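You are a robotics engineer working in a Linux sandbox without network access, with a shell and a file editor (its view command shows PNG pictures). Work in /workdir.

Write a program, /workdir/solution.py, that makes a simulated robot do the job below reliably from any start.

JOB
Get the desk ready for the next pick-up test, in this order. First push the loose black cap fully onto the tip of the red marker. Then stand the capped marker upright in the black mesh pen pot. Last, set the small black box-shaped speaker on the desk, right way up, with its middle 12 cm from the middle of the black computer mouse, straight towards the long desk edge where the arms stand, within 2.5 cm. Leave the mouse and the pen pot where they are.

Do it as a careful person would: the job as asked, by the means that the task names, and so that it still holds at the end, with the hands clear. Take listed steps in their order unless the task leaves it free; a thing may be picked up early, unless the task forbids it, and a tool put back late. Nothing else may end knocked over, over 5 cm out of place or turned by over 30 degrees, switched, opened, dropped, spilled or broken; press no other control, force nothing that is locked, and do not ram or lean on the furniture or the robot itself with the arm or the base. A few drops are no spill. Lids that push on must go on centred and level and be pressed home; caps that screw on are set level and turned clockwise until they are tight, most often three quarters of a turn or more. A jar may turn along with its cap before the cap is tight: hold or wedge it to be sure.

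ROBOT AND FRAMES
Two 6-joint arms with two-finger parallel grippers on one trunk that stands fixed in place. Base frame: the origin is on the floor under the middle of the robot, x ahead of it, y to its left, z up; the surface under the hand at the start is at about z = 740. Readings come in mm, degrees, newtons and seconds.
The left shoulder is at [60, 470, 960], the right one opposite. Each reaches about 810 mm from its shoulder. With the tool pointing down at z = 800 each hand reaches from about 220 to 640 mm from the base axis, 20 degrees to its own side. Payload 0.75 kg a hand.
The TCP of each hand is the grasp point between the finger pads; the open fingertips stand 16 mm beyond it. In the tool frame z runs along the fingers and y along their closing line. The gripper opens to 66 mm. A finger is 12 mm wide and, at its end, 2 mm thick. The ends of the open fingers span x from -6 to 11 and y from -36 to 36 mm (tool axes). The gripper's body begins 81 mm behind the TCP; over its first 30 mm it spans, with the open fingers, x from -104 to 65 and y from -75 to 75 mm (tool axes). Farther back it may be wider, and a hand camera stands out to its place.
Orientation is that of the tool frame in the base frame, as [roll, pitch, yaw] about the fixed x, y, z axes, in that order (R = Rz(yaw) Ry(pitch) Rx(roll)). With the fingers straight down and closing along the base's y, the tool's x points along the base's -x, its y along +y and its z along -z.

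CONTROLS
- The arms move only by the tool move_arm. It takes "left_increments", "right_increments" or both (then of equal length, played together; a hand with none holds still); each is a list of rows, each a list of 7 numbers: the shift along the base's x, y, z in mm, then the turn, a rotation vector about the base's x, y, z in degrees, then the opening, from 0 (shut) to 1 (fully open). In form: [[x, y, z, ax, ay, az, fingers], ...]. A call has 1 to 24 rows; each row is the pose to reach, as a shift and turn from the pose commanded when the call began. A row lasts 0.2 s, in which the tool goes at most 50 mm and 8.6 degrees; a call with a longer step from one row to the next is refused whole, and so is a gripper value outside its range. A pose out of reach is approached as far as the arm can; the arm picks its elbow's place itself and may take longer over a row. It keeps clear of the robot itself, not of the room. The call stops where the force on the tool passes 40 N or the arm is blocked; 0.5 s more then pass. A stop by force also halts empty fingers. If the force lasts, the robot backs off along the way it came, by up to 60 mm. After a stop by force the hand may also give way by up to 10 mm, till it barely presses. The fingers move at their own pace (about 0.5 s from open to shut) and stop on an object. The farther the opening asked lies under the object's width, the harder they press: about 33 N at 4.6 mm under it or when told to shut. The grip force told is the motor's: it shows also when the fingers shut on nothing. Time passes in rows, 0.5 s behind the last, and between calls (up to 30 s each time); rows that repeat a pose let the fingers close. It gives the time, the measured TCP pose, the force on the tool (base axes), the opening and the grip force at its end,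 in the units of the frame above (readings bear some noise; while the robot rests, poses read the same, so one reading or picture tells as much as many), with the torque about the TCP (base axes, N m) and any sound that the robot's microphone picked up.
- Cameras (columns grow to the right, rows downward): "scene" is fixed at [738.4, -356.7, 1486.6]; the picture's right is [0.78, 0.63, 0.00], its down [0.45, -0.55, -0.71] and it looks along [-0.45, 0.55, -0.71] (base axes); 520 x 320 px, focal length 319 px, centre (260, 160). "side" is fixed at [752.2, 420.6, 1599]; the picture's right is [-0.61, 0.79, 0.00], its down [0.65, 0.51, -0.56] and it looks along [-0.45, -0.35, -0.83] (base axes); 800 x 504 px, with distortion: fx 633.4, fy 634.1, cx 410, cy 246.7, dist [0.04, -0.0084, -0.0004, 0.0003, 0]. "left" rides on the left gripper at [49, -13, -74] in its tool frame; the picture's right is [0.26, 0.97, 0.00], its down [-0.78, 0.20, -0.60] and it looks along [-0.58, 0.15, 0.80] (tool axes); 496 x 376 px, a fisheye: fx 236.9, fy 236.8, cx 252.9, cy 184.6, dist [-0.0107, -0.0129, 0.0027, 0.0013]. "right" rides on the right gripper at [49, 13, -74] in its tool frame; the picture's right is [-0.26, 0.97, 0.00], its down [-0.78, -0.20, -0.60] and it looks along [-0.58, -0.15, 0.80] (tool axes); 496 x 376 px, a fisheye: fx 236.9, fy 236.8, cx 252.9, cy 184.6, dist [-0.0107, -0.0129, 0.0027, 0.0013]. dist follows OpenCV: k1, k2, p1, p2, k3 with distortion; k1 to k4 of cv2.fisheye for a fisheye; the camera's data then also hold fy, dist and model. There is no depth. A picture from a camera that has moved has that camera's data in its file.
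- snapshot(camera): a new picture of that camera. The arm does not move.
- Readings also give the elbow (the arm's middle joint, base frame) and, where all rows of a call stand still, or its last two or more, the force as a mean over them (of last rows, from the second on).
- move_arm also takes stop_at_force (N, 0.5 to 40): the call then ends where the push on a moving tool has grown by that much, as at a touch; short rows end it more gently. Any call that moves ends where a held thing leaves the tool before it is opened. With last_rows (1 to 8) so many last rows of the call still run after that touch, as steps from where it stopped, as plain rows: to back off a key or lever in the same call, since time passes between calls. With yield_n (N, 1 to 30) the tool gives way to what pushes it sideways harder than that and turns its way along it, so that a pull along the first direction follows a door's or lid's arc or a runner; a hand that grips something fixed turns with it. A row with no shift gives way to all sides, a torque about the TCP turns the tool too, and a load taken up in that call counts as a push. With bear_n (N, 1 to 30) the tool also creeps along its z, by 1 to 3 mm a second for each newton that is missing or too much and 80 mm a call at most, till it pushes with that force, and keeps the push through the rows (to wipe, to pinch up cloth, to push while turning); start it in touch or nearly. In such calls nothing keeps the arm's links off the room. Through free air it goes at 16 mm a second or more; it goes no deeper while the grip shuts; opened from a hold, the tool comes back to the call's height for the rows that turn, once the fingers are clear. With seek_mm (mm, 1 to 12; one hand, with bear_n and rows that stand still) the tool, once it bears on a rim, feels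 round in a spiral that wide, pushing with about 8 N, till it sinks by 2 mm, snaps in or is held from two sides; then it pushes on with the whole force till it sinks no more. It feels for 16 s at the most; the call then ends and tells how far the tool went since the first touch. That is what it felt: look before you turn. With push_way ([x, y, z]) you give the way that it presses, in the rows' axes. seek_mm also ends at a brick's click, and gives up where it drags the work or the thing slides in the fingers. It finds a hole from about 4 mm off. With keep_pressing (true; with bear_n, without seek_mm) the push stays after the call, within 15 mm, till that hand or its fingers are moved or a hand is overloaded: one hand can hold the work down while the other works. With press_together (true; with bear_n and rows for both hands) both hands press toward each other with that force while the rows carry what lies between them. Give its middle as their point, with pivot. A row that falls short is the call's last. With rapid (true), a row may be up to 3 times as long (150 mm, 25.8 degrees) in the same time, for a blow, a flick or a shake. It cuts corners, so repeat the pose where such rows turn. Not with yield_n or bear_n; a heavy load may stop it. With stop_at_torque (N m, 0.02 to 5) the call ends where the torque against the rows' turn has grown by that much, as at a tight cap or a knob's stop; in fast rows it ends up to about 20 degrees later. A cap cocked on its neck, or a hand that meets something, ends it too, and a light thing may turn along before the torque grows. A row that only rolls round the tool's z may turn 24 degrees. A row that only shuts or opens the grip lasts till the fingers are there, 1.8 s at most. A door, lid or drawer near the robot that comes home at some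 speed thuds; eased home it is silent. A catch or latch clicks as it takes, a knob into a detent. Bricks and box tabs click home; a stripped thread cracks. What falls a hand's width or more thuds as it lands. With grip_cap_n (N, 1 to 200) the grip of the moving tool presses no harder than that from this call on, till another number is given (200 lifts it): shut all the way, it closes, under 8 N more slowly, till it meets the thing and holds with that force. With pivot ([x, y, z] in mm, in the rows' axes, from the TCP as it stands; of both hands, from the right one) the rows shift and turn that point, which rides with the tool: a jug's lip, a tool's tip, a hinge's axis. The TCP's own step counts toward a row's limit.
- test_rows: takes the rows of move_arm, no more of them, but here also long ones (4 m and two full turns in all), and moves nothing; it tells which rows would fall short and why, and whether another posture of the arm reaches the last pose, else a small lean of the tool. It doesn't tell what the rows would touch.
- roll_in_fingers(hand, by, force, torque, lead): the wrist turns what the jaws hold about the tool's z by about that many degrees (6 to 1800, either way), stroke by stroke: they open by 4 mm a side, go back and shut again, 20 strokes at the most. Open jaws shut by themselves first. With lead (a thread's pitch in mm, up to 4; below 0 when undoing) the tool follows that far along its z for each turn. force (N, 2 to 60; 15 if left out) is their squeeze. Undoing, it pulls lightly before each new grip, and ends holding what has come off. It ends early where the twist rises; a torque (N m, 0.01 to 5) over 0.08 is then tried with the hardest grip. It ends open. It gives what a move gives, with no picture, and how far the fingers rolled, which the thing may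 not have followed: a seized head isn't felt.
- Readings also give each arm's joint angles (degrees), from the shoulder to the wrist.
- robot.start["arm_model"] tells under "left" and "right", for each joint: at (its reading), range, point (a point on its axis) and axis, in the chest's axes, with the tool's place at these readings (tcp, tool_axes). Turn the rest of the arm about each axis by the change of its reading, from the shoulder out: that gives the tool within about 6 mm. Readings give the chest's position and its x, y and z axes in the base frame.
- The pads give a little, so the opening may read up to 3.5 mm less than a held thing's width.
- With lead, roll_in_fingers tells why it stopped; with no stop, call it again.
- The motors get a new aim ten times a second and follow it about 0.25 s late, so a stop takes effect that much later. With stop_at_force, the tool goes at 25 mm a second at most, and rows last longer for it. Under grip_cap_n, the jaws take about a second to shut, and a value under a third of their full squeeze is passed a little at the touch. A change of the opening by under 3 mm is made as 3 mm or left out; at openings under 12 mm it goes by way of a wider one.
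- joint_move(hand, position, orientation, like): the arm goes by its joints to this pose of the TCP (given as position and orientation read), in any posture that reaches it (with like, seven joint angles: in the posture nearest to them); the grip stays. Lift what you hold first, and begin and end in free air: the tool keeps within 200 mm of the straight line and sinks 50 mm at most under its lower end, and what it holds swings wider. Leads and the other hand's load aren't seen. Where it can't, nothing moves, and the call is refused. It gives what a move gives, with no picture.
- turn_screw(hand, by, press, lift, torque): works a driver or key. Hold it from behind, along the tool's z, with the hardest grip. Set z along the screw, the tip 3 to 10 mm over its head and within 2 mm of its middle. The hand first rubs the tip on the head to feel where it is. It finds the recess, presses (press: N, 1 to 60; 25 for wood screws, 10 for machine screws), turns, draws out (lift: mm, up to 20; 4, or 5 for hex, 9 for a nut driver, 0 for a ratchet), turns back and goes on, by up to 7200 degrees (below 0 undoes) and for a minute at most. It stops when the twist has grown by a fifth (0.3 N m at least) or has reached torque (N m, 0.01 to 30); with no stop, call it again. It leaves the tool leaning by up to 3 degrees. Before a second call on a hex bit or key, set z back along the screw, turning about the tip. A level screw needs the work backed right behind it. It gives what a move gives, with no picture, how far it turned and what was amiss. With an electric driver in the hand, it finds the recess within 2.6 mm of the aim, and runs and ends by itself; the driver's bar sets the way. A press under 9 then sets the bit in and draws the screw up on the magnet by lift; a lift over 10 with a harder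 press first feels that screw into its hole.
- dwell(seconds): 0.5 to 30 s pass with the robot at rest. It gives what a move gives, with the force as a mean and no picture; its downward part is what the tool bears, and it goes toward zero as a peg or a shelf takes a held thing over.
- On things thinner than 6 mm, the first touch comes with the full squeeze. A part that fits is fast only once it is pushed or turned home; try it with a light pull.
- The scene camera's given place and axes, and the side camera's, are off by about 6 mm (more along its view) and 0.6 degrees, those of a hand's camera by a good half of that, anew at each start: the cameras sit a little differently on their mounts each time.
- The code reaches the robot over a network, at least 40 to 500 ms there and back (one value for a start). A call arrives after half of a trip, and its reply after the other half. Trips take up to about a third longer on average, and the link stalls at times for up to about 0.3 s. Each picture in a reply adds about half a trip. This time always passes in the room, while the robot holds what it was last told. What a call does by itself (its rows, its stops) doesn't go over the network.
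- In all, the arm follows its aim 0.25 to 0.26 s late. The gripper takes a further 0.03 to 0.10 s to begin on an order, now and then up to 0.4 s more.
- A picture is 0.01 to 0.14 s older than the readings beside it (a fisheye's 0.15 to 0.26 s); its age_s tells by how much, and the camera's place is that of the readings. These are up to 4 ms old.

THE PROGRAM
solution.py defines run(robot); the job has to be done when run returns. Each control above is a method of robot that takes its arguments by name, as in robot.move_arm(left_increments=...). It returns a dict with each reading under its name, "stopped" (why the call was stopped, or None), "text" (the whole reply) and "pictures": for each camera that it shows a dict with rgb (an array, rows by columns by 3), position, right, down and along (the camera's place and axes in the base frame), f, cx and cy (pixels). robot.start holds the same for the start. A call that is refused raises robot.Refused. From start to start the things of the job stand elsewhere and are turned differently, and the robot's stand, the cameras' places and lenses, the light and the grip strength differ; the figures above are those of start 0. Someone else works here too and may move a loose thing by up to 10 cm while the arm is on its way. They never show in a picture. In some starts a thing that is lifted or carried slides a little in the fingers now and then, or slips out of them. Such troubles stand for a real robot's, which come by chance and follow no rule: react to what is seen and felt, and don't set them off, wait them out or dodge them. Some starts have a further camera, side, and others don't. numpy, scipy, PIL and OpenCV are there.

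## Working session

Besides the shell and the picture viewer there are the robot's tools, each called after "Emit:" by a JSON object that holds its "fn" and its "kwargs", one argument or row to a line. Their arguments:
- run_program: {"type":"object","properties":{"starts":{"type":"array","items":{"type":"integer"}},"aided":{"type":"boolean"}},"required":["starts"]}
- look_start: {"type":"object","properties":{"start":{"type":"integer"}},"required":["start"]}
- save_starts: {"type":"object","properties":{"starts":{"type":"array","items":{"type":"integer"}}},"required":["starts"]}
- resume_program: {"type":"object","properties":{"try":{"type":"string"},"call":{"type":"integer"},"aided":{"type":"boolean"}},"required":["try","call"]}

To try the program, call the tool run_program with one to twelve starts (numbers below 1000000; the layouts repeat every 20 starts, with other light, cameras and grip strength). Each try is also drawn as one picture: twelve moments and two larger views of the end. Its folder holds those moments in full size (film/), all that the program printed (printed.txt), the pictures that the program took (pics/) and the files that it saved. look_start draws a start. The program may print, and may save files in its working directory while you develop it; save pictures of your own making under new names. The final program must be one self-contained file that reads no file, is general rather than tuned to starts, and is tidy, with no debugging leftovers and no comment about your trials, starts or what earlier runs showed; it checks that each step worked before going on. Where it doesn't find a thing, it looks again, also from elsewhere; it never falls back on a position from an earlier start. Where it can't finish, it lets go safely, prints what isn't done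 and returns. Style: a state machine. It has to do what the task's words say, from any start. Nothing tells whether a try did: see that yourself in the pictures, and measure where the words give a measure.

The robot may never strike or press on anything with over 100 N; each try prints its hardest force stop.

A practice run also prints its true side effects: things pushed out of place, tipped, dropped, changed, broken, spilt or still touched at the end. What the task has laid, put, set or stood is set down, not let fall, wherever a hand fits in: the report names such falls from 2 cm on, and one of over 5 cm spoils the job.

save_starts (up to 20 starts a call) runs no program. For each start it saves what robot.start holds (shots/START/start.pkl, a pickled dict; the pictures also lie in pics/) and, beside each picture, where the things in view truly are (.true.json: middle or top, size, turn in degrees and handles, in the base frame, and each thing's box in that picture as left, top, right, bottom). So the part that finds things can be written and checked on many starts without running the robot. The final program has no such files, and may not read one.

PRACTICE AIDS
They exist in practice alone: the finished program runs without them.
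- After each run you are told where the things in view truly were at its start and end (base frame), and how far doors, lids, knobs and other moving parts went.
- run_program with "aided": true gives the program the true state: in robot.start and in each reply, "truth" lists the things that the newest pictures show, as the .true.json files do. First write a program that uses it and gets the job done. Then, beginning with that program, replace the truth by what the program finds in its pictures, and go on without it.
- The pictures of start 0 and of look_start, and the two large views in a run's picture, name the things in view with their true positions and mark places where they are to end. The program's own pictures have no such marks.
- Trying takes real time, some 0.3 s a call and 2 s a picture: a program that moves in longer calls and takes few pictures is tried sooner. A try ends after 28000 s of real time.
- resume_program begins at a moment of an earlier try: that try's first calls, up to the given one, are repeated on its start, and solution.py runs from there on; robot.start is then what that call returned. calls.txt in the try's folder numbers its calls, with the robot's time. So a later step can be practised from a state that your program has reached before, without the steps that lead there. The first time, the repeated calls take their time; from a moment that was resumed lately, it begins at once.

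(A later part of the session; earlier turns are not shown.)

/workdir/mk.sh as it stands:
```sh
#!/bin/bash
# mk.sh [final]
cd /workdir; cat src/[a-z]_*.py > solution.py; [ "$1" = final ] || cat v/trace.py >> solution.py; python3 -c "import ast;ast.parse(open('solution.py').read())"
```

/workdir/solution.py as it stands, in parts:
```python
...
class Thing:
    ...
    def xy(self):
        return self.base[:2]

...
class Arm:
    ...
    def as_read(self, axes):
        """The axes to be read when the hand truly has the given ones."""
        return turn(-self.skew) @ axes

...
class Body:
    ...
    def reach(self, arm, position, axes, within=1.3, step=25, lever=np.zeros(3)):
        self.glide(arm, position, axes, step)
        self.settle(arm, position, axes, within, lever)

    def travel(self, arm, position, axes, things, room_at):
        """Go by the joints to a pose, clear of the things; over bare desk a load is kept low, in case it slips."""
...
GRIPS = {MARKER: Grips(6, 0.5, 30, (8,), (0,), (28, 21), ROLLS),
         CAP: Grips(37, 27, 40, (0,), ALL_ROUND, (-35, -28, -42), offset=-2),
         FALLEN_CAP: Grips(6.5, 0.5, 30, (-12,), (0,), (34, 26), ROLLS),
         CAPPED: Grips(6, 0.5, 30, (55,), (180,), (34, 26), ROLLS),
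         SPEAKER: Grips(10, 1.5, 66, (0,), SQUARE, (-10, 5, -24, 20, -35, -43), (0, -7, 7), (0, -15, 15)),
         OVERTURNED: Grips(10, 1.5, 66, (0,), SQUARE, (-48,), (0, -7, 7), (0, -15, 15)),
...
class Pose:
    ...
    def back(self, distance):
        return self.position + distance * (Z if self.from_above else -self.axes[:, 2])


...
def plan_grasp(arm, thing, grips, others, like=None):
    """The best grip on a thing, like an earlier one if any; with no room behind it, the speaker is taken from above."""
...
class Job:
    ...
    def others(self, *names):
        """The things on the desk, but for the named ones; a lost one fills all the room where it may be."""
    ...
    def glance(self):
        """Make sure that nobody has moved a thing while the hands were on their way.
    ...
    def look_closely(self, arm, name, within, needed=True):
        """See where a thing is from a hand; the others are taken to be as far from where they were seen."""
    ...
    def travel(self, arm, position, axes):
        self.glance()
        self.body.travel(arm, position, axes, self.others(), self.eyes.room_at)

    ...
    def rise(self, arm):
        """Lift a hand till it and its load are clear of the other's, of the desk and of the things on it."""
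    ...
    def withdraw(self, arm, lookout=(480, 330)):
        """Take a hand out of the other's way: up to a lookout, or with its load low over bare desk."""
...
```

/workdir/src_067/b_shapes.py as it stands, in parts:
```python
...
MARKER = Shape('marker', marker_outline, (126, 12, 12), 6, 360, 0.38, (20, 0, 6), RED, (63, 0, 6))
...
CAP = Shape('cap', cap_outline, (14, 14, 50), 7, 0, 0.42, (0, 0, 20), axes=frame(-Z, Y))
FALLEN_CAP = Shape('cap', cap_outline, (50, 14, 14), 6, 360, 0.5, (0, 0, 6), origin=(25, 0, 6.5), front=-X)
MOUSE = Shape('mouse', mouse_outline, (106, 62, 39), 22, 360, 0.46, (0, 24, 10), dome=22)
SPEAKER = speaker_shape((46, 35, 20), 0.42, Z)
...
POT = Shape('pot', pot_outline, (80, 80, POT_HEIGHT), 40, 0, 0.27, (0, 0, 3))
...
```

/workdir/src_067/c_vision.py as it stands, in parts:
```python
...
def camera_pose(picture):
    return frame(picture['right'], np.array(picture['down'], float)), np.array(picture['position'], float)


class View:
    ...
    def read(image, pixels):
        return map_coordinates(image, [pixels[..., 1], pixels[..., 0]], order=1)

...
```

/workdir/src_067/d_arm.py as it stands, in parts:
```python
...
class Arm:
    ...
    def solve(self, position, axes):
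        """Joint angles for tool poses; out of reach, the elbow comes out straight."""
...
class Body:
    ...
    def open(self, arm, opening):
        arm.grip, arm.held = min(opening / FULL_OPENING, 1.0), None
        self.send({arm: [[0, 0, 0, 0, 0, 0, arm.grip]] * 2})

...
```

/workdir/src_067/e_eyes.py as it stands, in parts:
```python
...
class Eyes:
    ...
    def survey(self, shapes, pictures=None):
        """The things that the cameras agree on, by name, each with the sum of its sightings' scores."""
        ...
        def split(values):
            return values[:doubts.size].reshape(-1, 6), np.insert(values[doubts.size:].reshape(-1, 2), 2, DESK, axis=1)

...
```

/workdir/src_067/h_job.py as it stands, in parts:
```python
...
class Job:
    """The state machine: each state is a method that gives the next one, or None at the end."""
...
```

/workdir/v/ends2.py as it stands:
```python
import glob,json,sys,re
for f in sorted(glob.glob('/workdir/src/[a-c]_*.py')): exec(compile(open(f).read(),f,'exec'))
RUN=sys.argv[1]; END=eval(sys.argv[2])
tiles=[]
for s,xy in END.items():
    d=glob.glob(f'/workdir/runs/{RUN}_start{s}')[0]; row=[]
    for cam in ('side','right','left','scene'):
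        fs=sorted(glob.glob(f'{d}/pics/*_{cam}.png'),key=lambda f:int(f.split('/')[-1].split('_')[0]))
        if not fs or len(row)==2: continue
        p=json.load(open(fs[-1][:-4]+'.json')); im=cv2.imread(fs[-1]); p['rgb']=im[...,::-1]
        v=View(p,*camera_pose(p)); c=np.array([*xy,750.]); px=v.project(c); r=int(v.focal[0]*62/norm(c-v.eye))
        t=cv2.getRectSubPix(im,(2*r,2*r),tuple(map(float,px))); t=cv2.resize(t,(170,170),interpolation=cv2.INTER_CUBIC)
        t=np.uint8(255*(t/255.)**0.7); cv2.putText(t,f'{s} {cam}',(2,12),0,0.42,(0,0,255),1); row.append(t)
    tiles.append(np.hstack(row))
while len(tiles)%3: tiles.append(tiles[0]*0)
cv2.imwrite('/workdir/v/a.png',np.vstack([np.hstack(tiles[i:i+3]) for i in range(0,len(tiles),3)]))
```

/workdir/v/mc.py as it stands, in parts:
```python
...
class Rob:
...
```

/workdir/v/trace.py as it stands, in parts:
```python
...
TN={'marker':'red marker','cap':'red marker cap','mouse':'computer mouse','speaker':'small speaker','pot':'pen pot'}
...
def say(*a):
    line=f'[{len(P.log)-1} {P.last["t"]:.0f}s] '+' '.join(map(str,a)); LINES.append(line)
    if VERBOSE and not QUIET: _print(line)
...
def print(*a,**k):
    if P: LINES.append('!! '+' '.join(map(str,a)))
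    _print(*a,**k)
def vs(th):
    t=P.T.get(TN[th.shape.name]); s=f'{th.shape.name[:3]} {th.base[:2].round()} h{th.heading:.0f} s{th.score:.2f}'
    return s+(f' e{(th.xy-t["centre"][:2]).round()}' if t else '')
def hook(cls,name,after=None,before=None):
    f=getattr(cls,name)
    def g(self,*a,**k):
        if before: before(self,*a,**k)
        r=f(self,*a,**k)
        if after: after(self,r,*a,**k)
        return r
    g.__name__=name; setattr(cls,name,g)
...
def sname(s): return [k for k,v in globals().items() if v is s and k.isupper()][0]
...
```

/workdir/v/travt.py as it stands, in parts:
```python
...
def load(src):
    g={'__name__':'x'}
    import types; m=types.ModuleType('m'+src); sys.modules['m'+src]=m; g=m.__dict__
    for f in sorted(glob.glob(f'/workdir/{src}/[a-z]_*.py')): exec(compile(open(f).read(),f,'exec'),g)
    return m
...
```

View /workdir/runs/069_start435/film.png

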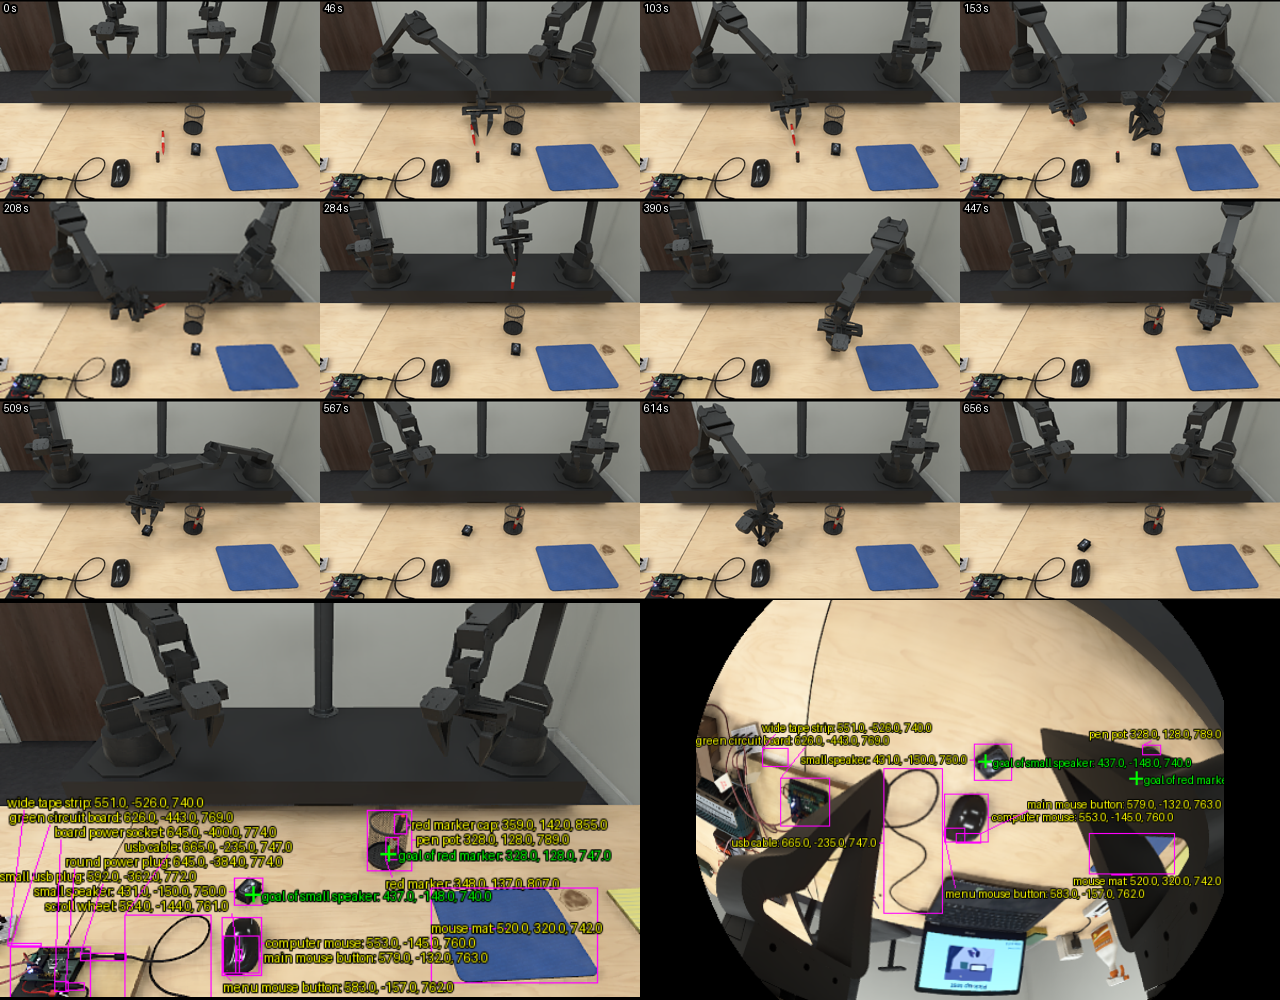

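View /workdir/runs/069_start427/film.png

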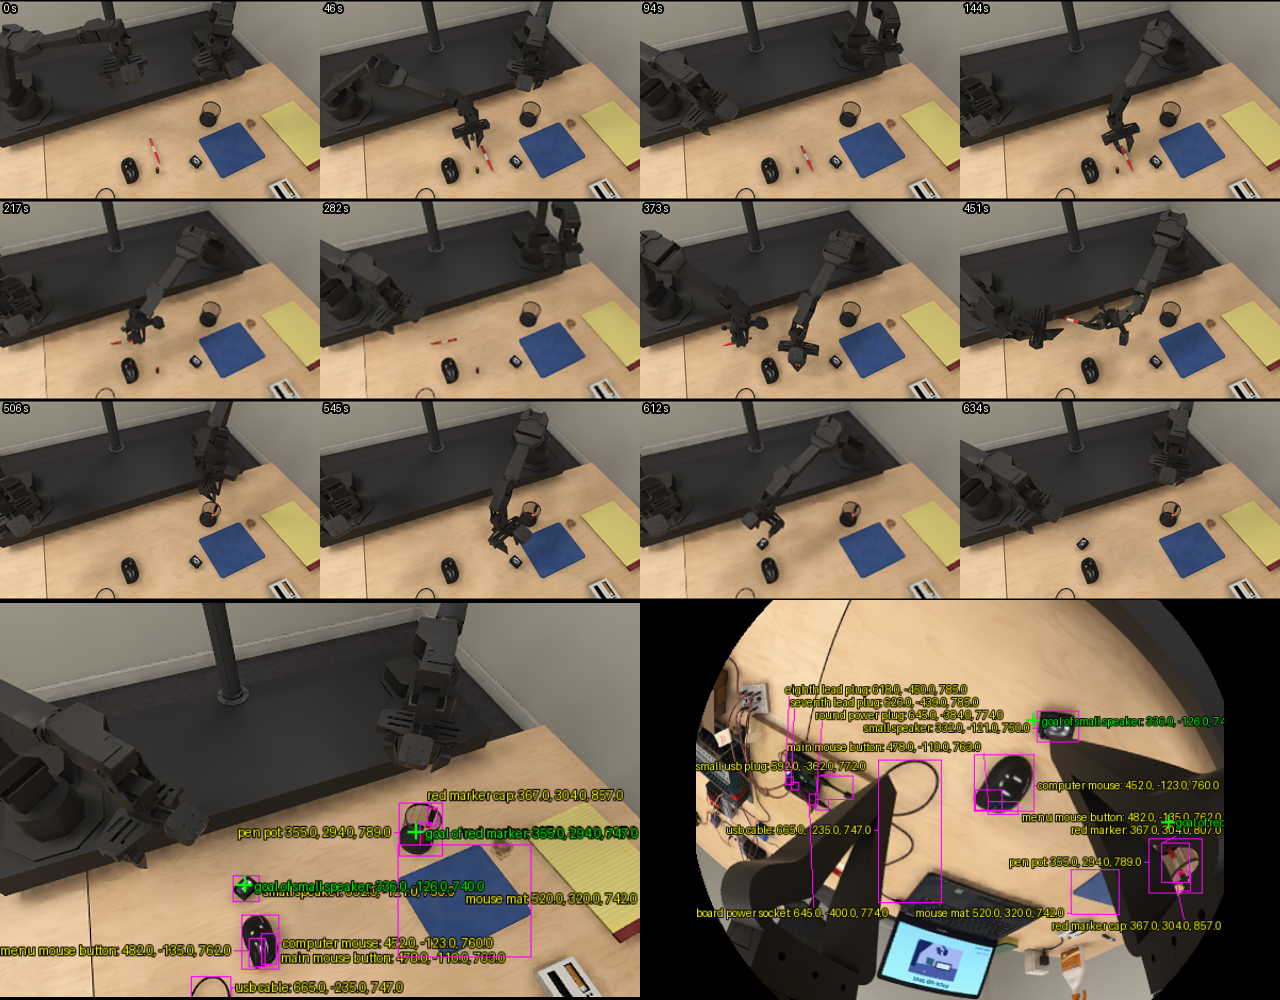

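```bash
cd /workdir && grep -n "not closed" -B9 -A12 runs/067_start421/trace.txt | cut -c1-150; grep -h "shut" runs/0[45]*/trace.txt | awk '$5<14 && $5>3 {print int($5*2)/2}' | sort -n | uniq -c | tr '\n' ';'; echo; for s in 435 430; do sed -n 1,135p runs/069_start$s/calls.txt | grep -v snapshot | awk '{printf "%s:%s ",$1,$2}'; echo; echo; done
```

```text
36-[109 194s]    shut left 10.4 31.8
37-[110 195s] == take cap right 1.5 (-35,) []
38-[114 195s]    seen mou 0.50 e6 | pot 0.52 e4 | spe 1.10 e5 | cap 0.98 e6
39-[119 205s]    seen mou 0.50 e6 | pot 0.56 e4 | spe 1.07 e5 | cap 0.99 e6
40-[124 214s]    seen mou 0.93 e2 | pot 0.68 e5 | spe 0.56 e3 | cap 1.22 e3
41-[124 214s]    close cap [502. -16.] h0 s0.95 e[2. 4.] z1 skew [ 0.3 -2.1  1.9]
42-[129 222s]    seen mou 0.61 e2 | pot 0.70 e4 | spe 0.55 e3 | cap 1.23 e3
43-[129 222s]    close cap [504. -14.] h0 s0.98 e[4. 6.] z0 skew [ 2.1 -2.3  2. ]
44-[137 239s]    shut right 7.3 32.3
45:!! fetch_parts: the fingers have not closed properly on the cap
46-[138 241s] == recover
47-[139 243s] == survey
48-[143 243s]    seen mou 0.46 e2 | pot 0.69 e3 | spe 0.55 e3 | cap 1.09 e2
49-[148 250s]    seen mou 0.74 e3 | pot 0.71 e4 | spe 0.89 e4 | cap 1.16 e3
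50-[154 264s]    seen mou 0.96 e5 | pot 0.34 e2 | spe 1.50 e2 | cap 0.82 e3
51-[154 264s] == take cap right 3.8 (-42,) []
52-[159 274s]    seen mou 1.00 e5 | pot 0.32 e2 | spe 1.47 e2 | cap 0.82 e3
53-[164 283s]    seen mou 0.93 e2 | pot 0.80 e4 | spe 0.56 e2 | cap 0.96 e3
54-[164 283s]    close cap [499. -25.] h0 s0.75 e[0. 3.] z2 skew [-0.1 -1.9  2.5]
55-[169 290s]    seen mou 0.72 e3 | pot 0.80 e3 | spe 0.86 e3 | cap 0.93 e3
56-[169 290s]    close cap [501. -28.] h0 s0.72 e[ 2. -0.] z2 skew [-0.3 -1.7  2.8]
57-[176 304s]    shut right 11.6 31.7
      1 6;      1 7.5;      2 9;      9 9.5;     61 10;    112 10.5;     15 11;     79 11.5;     41 12;
1:10.5 6:23.9 7:28.0 12:36.6 17:45.6 22:58.4 23:61.3 28:75.4 33:90.0 34:92.9 39:102.7 44:111.9 45:113.0 46:114.2 47:115.3 48:116.3 49:117.4 50:118.7 51:119.8 52:121.1 53:122.2 54:124.3 55:125.8 60:138.1 61:141.4 66:152.7 71:161.0 76:170.8 77:171.9 78:173.0 79:175.5 80:176.6 81:177.7 82:179.8 83:181.9 90:194.3 91:196.0 96:207.5 97:210.0 102:217.5 103:218.4 105:220.2 106:221.4 107:222.5 108:223.6 109:224.5 112:227.0 113:227.9 116:230.1 117:230.9 120:233.3 121:234.2 124:236.6 125:237.7 126:238.8 127:239.7 130:243.8 131:245.3 132:247.0 133:248.7 134:250.4 135:252.1 

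1:11.1 6:23.0 7:26.0 12:33.1 17:41.0 22:52.2 23:54.4 28:66.0 33:77.6 38:85.9 43:93.6 44:94.7 45:95.8 46:96.8 47:98.0 48:99.0 49:101.0 50:102.3 55:113.0 56:118.4 57:119.8 63:127.8 64:128.8 69:139.6 70:145.0 71:149.9 76:157.3 81:167.9 86:178.7 87:184.0 88:185.4 94:195.0 95:196.6 96:197.6 97:200.0 98:203.2 99:205.8 100:208.9 101:212.1 102:213.7 103:214.9 104:217.7 109:226.2 114:238.9 115:241.3 120:255.7 125:269.1 126:270.7 131:279.7 
```

```bash
cd /workdir && cat > v/resee.py <<'E'
# resee.py RUN layout upto : redo the surveys of a clean run from its pictures
exec(open('/workdir/v/mc.py').read().split("def one")[0])
np.set_printoptions(precision=0,suppress=True,linewidth=200)
d=glob.glob(f'/workdir/runs/{sys.argv[1]}')[0]; J=Job(Rob(int(sys.argv[2]))); E=J.eyes
def pic(f):
    p=json.load(open(f[:-4]+'.json')); p['rgb']=cv2.imread(f)[...,::-1].copy(); return p
fs=sorted(glob.glob(d+'/pics/*.png'),key=lambda f:int(f.split('/')[-1].split('_')[0])); name=lambda f:f.split('_')[-1][:-4]; num=lambda f:int(f.split('/')[-1].split('_')[0])
groups=[{name(f):f for f in fs[i:i+4]} for i in range(len(fs)) if [name(f) for f in fs[i:i+4]]==['scene','side','left','right']]
mount={a.name:a.camera for a in J.arms}
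for g in groups:
    if num(g['scene'])>int(sys.argv[3]): break
    P={c:pic(f) for c,f in g.items()}
    for a in J.arms:
        ax,eye=camera_pose(P[a.name]); a.axes=ax@mount[a.name][0].T; a.position=eye-a.axes@mount[a.name][1]; a.joints=a.solve(a.position,a.axes)
    F=E.survey([MOUSE,POT,SPEAKER,MARKER,CAP,FALLEN_CAP],P)
    print(num(g['scene']),[a.position for a in J.arms],' | '.join(f'{n[:3]}{"F"*(t.shape is FALLEN_CAP)} {t.xy} {t.score:.2f}' for n,t in F.items() if n in('cap','marker')),flush=True)
E
timeout 560 python3 v/resee.py 069_start427 7 215 | sed 's/array//g'
```

```text
3 [([ 289.,  395., 1004.]), ([ 284.,  -55., 1075.])] mar [415. -10.] 1.24 | capF [748. 385.] 1.02
10 [([ 288.,  395., 1003.]), ([363., -12., 839.])] mar [415. -14.] 1.67 | capF [746. 381.] 1.00
16 [([ 288.,  395., 1003.]), ([400., -11., 781.])] mar [465.  25.] 1.64 | capF [746. 382.] 0.99
22 [([326., 238., 991.]), ([400., -12., 779.])] mar [463.  26.] 2.00 | capF [743. 384.] 0.98
28 [([327., 237., 992.]), ([ 334., -242., 1004.])] mar [462.  32.] 1.43 | capF [745. 390.] 1.01
34 [([ 292.,  395., 1006.]), ([ 332., -244., 1004.])] mar [464.  31.] 1.12 | capF [747. 389.] 1.01
40 [([327., 240., 993.]), ([ 332., -244., 1005.])] mar [461.  32.] 1.42 | capF [745. 390.] 1.01
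46 [([ 290.,  396., 1005.]), ([ 332., -245., 1006.])] mar [467.  29.] 1.13 | capF [749. 387.] 1.02
52 [([328., 238., 992.]), ([ 332., -245., 1006.])] mar [463.  29.] 1.22 | capF [744. 389.] 1.01
58 [([330., 236., 992.]), ([ 292., -396., 1004.])] mar [464.  28.] 1.24 | capF [745. 387.] 1.02
65 [([410.,  31., 841.]), ([ 290., -397., 1003.])] mar [462.  39.] 1.68 | capF [745. 399.] 0.99
71 [([437.,  34., 786.]), ([ 290., -397., 1004.])] mar [463.  39.] 1.56 | capF [745. 399.] 0.99
85 [([451.,  36., 776.]), ([ 289., -397., 1004.])] mar [458.  44.] 1.47 | capF [746. 385.] 1.00
96 [([ 325., -108.,  786.]), ([ 289., -397., 1005.])] mar [ 329. -111.] 1.25 | capF [759. 386.] 0.97
112 [([325., -88., 800.]), ([ 289., -398., 1005.])] mar [ 327. -123.] 1.93 | capF [753. 388.] 0.98
119 [([ 328.,  238., 1016.]), ([ 289., -398., 1005.])] mar [ 323. -124.] 1.40 | capF [748. 391.] 1.02
124 [([ 327.,  240., 1015.]), ([ 322., -237.,  991.])] mar [ 322. -122.] 1.35 | capF [748. 392.] 1.01
130 [([ 290.,  393., 1005.]), ([ 323., -236.,  991.])] mar [ 324. -124.] 1.37 | capF [750. 389.] 1.01
135 [([329., 241., 990.]), ([ 323., -236.,  991.])] mar [ 322. -123.] 1.37 | capF [747. 391.] 1.01
141 [([ 291.,  394., 1008.]), ([ 323., -236.,  991.])] mar [ 324. -124.] 1.37 | capF [750. 389.] 1.01
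146 [([ 289.,  395., 1007.]), ([332., -93., 845.])] mar [ 320. -125.] 1.55 | capF [746. 390.] 1.00
151 [([ 289.,  395., 1007.]), ([ 327., -115.,  786.])] capF [746. 391.] 1.00 | mar [ 319. -123.] 1.21
166 [([ 288.,  395., 1008.]), ([ 321., -122.,  782.])] capF [748. 376.] 1.00 | mar [ 319. -120.] 0.73
171 [([ 288.,  395., 1008.]), ([ 291., -227.,  786.])] capF [754. 383.] 1.00 | mar [ 295. -211.] 0.62
176 [([438.,   7., 847.]), ([ 291., -228.,  787.])] capF [748. 388.] 0.97 | mar [ 290. -210.] 0.61
181 [([480., -12., 811.]), ([ 291., -228.,  787.])] capF [747. 379.] 0.97 | mar [ 291. -216.] 0.42
193 [([497., -21., 804.]), ([ 292., -228.,  789.])] capF [749. 384.] 0.96 | mar [ 292. -210.] 0.64
200 [([437.,   4., 916.]), ([ 292., -227.,  790.])] capF [757. 387.] 0.98 | mar [ 298. -208.] 0.63
206 [([437.,   5., 920.]), ([ 315., -138.,  917.])] capF [754. 388.] 0.99
```

```bash
cd /workdir && sed -i 's/F=E.survey(\[MOUSE,POT,SPEAKER,MARKER,CAP,FALLEN_CAP\],P)/F=E.survey([MOUSE,POT,SPEAKER,MARKER,CAP]+[FALLEN_CAP]*(num(g["scene"]) in eval(sys.argv[4])),P)/' v/resee.py && timeout 560 python3 v/resee.py 069_start427 7 72 "(28,40,52)" | sed 's/array//g'; python3 - <<'E'
import cv2,numpy as np
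d='/workdir/runs/069_start427/pics/'
a=cv2.imread(d+'028_scene.png'); b=cv2.imread(d+'029_side.png'); c=cv2.imread(d+'030_left.png'); e=cv2.imread(d+'031_right.png')
a=cv2.resize(a,(819,504)); top=np.hstack([a,b]); bot=np.hstack([c,e]); bot=np.pad(bot,((0,0),(0,top.shape[1]-bot.shape[1]),(0,0)))
cv2.imwrite('/workdir/v/a.png',np.vstack([top,bot]))
E
```

```text
3 [([ 289.,  395., 1004.]), ([ 284.,  -55., 1075.])] mar [420.  -9.] 1.24 | cap [505. -29.] 0.73
10 [([ 288.,  395., 1003.]), ([363., -12., 839.])] mar [416. -13.] 1.67 | cap [502. -33.] 1.14
16 [([ 288.,  395., 1003.]), ([400., -11., 781.])] mar [466.  26.] 1.64 | cap [501. -32.] 0.54
22 [([326., 238., 991.]), ([400., -12., 779.])] mar [464.  25.] 2.00 | cap [497. -32.] 0.77
28 [([327., 237., 992.]), ([ 334., -242., 1004.])] mar [463.  31.] 1.42 | cap [500. -26.] 1.51
34 [([ 292.,  395., 1006.]), ([ 332., -244., 1004.])] mar [467.  32.] 1.11 | cap [503. -26.] 1.08
40 [([327., 240., 993.]), ([ 332., -244., 1005.])] mar [463.  31.] 1.41 | cap [500. -26.] 1.48
46 [([ 290.,  396., 1005.]), ([ 332., -245., 1006.])] mar [468.  30.] 1.12 | cap [504. -28.] 1.08
52 [([328., 238., 992.]), ([ 332., -245., 1006.])] mar [464.  31.] 1.22 | cap [500. -26.] 1.50
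58 [([330., 236., 992.]), ([ 292., -396., 1004.])] mar [466.  29.] 1.24 | cap [502. -28.] 0.92
65 [([410.,  31., 841.]), ([ 290., -397., 1003.])] mar [464.  40.] 1.68 | cap [499. -17.] 1.21
71 [([437.,  34., 786.]), ([ 290., -397., 1004.])] mar [464.  40.] 1.56 | cap [499. -17.] 1.28
```

View /workdir/v/a.png

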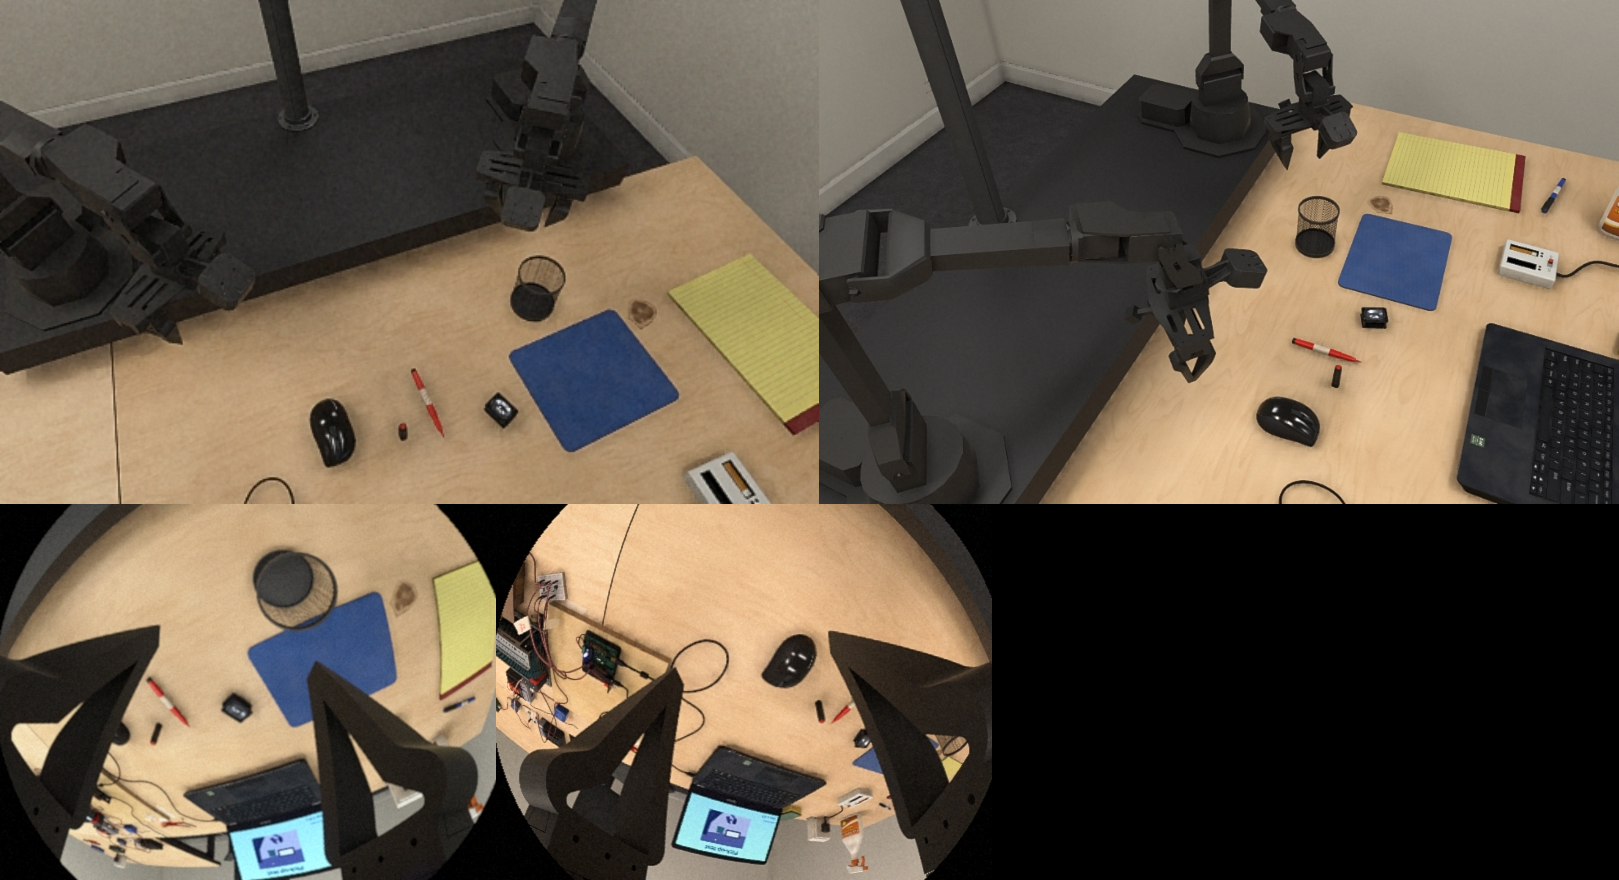

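```bash
cd /workdir && cat > v/x_alarm.py <<'E'

NOSIDE=False
def vs2(th):
    t=P.T.get(TN[th.shape.name]); return f'{sname(th.shape)[:6]} {th.score:.2f} e{(th.xy-t["centre"][:2]).round()}' if t else vs(th)
hook(Eyes,'adjust',before=lambda s,v,g:say('     capgroup',{c:(sname(t.shape),t.xy.round(),round(t.heading),round(t.score,2)) for c,t in g.get('cap',(0,{}))[1].items()}))
_begin=Job.begin
def begin(self):
    _begin(self); arm=self.arms[1]
    pose=plan_grasp(arm,self.things['marker'],GRIPS[MARKER],self.others('marker')); arm.grip=.45
    self.travel(arm,pose.back(100),pose.axes); self.look_closely(arm,'marker',9); self.body.reach(arm,pose.back(38),arm.as_read(pose.axes),within=4); self.look_closely(arm,'marker',6,False)
    self.troubles['x']=1; self.rise(arm)
    for i in range(2):
        self.survey(); self.withdraw(self.arms[0])
        try: self.glance()
        except Trouble as t: print(t)
Job.begin=begin
E
./mk.sh && cat v/x_alarm.py >> solution.py
```

```text
(no output)
```

Emit:
{"fn": "run_program", "kwargs": {
  "starts": [427],
  "aided": true
}}

```text
start 427: the program ran to its end; ended at 81 s after 37 calls; force stops 0; side effects: none; picture: runs/070_start427/film.png
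truly, at the start (base frame, mm): red marker middle [413.0, 0.0, 746.0], turned -90.0 degrees; pen pot middle [355.0, 294.0, 789.0], turned 42.0 degrees; small speaker middle [521.0, 143.0, 750.0], turned 22.0 degrees; desk top [595.0, -350.0, 740.0], turned -90.0 degrees; computer mouse middle [452.0, -123.0, 760.0], turned -89.0 degrees; main mouse button middle [478.0, -110.0, 763.0], turned to -0.0 degrees (shut 0.0, open 2.0); mouse mat middle [520.0, 320.0, 742.0], turned -87.0 degrees; red marker cap middle [500.0, -20.0, 765.0], turned -90.0 degrees; scroll wheel middle [483.0, -122.0, 761.0], turned to -0.0 degrees (shut 0.0, open 360.0); menu mouse button middle [482.0, -135.0, 762.0], turned to -0.0 degrees (shut 0.0, open 2.0)
truly, at the end (base frame, mm): red marker middle [413.0, 0.0, 746.0], turned -90.0 degrees; pen pot middle [355.0, 294.0, 789.0], turned 42.0 degrees; small speaker middle [521.0, 143.0, 750.0], turned 22.0 degrees; desk top [595.0, -350.0, 740.0], turned -90.0 degrees; computer mouse middle [452.0, -123.0, 760.0], turned -89.0 degrees; menu mouse button middle [482.0, -135.0, 762.0], turned to -0.0 degrees (shut 0.0, open 2.0); scroll wheel middle [483.0, -122.0, 761.0], turned to -0.0 degrees (shut 0.0, open 360.0); main mouse button middle [478.0, -110.0, 763.0], turned to -0.0 degrees (shut 0.0, open 2.0); mouse mat middle [520.0, 320.0, 742.0], turned -87.0 degrees; red marker cap middle [500.0, -20.0, 765.0], turned -90.0 degrees; small usb plug middle [592.0, -362.0, 772.0], turned -2.0 degrees; round power plug middle [645.0, -384.0, 774.0], turned -2.0 degrees; seventh lead plug middle [626.0, -439.0, 785.0], turned -92.0 degrees; eighth lead plug middle [618.0, -450.0, 785.0], turned -92.0 degrees; board power socket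 middle [645.0, -400.0, 774.0], slid to 0.0 (shut 0.0, open 0.0); usb cable middle [665.0, -235.0, 747.0]
truly, parts that move: main mouse button turns from 0 (shut) to 2 (open) degrees: -0 at the start, -0 to -0 on the way, -0 at the end; scroll wheel turns from 0 (shut) to 360 (open) degrees: -0 at the start, -0 to -0 on the way, -0 at the end; menu mouse button turns from 0 (shut) to 2 (open) degrees: -0 at the start, -0 to -0 on the way, -0 at the end; back arrow key slides from 0 (shut) to 2 (open) mm: -0 at the start, -0 to -0 on the way, -0 at the end; second alt key slides from 0 (shut) to 2 (open) mm: -0 at the start, -0 to -0 on the way, -0 at the end; space key slides from 0 (shut) to 2 (open) mm: -0 at the start, -0 to -0 on the way, -0 at the end; down arrow key slides from 0 (shut) to 2 (open) mm: -0 at the start, -0 to -0 on the way, -0 at the end; second ctrl key slides from 0 (shut) to 2 (open) mm: -0 at the start, -0 to -0 on the way, -0 at the end
Not done: capping the marker; standing the marker in the pot; setting the speaker down before the mouse
38 calls, picks [] pecks 0
```

View /workdir/runs/069_start428/film.png

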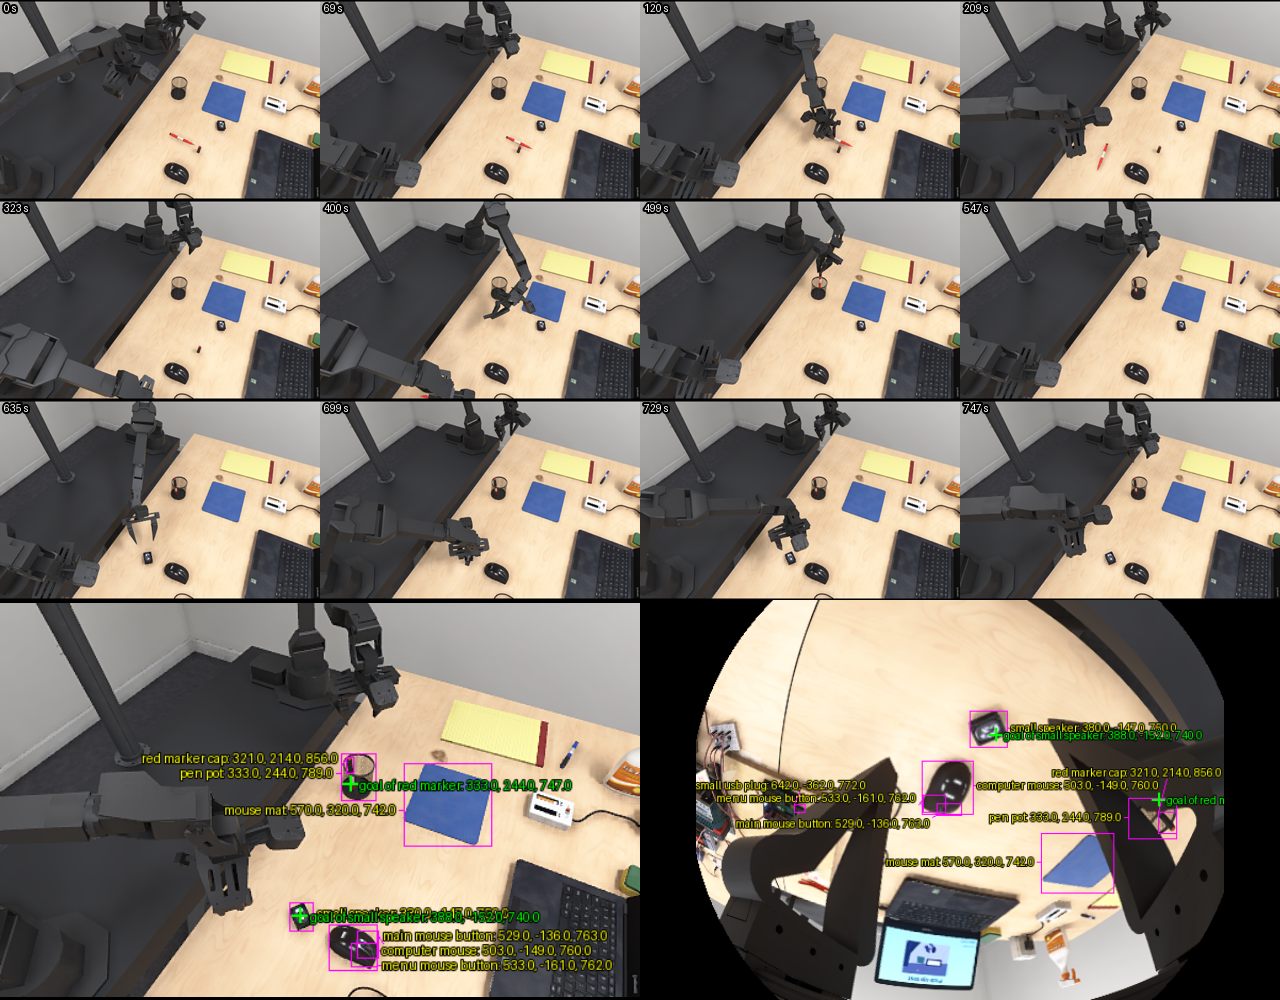

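```bash
cd /workdir && ls && cmp keep_069.py solution.py; wc -l keep_069.py src/*.py; cat mk.sh
```

```text
crop.py
dev
keep_031.py
keep_050.py
keep_054.py
keep_060.py
keep_069.py
log.pkl
mk.sh
mont.py
pics
probe.py
runs
shots
solution.py
src
src_027
src_035
src_041
src_042
src_043
src_045
src_048
src_049
src_050
src_052
src_053
src_056
src_057
src_058
src_059
src_060
src_067
start0
tabul.py
trace.txt
v
  1963 keep_069.py
    72 src/a_head.py
   187 src/b_shapes.py
   206 src/c_vision.py
   400 src/d_arm.py
   199 src/e_eyes.py
   248 src/f_plan.py
   194 src/g_join.py
   457 src/h_job.py
  3926 total
#!/bin/bash
# mk.sh [final]
cd /workdir; cat src/[a-z]_*.py > solution.py; [ "$1" = final ] || cat v/trace.py >> solution.py; python3 -c "import ast;ast.parse(open('solution.py').read())"cmp: EOF on ‘keep_069.py’ after byte 101750, line 1963
```

```bash
cd /workdir && python3 v/ends2.py 069 "{424:(556,41),425:(522,-105),426:(523,-59),427:(332,-121),428:(380,-147),429:(501,-143),430:(308,-188),431:(301,-183),432:(485,-94),433:(544,-56),434:(366,-196),435:(431,-150)}"; ls -la v/a.png
```

```text
-rw-r--r-- 1 agent agent 781331 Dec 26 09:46 v/a.png
```

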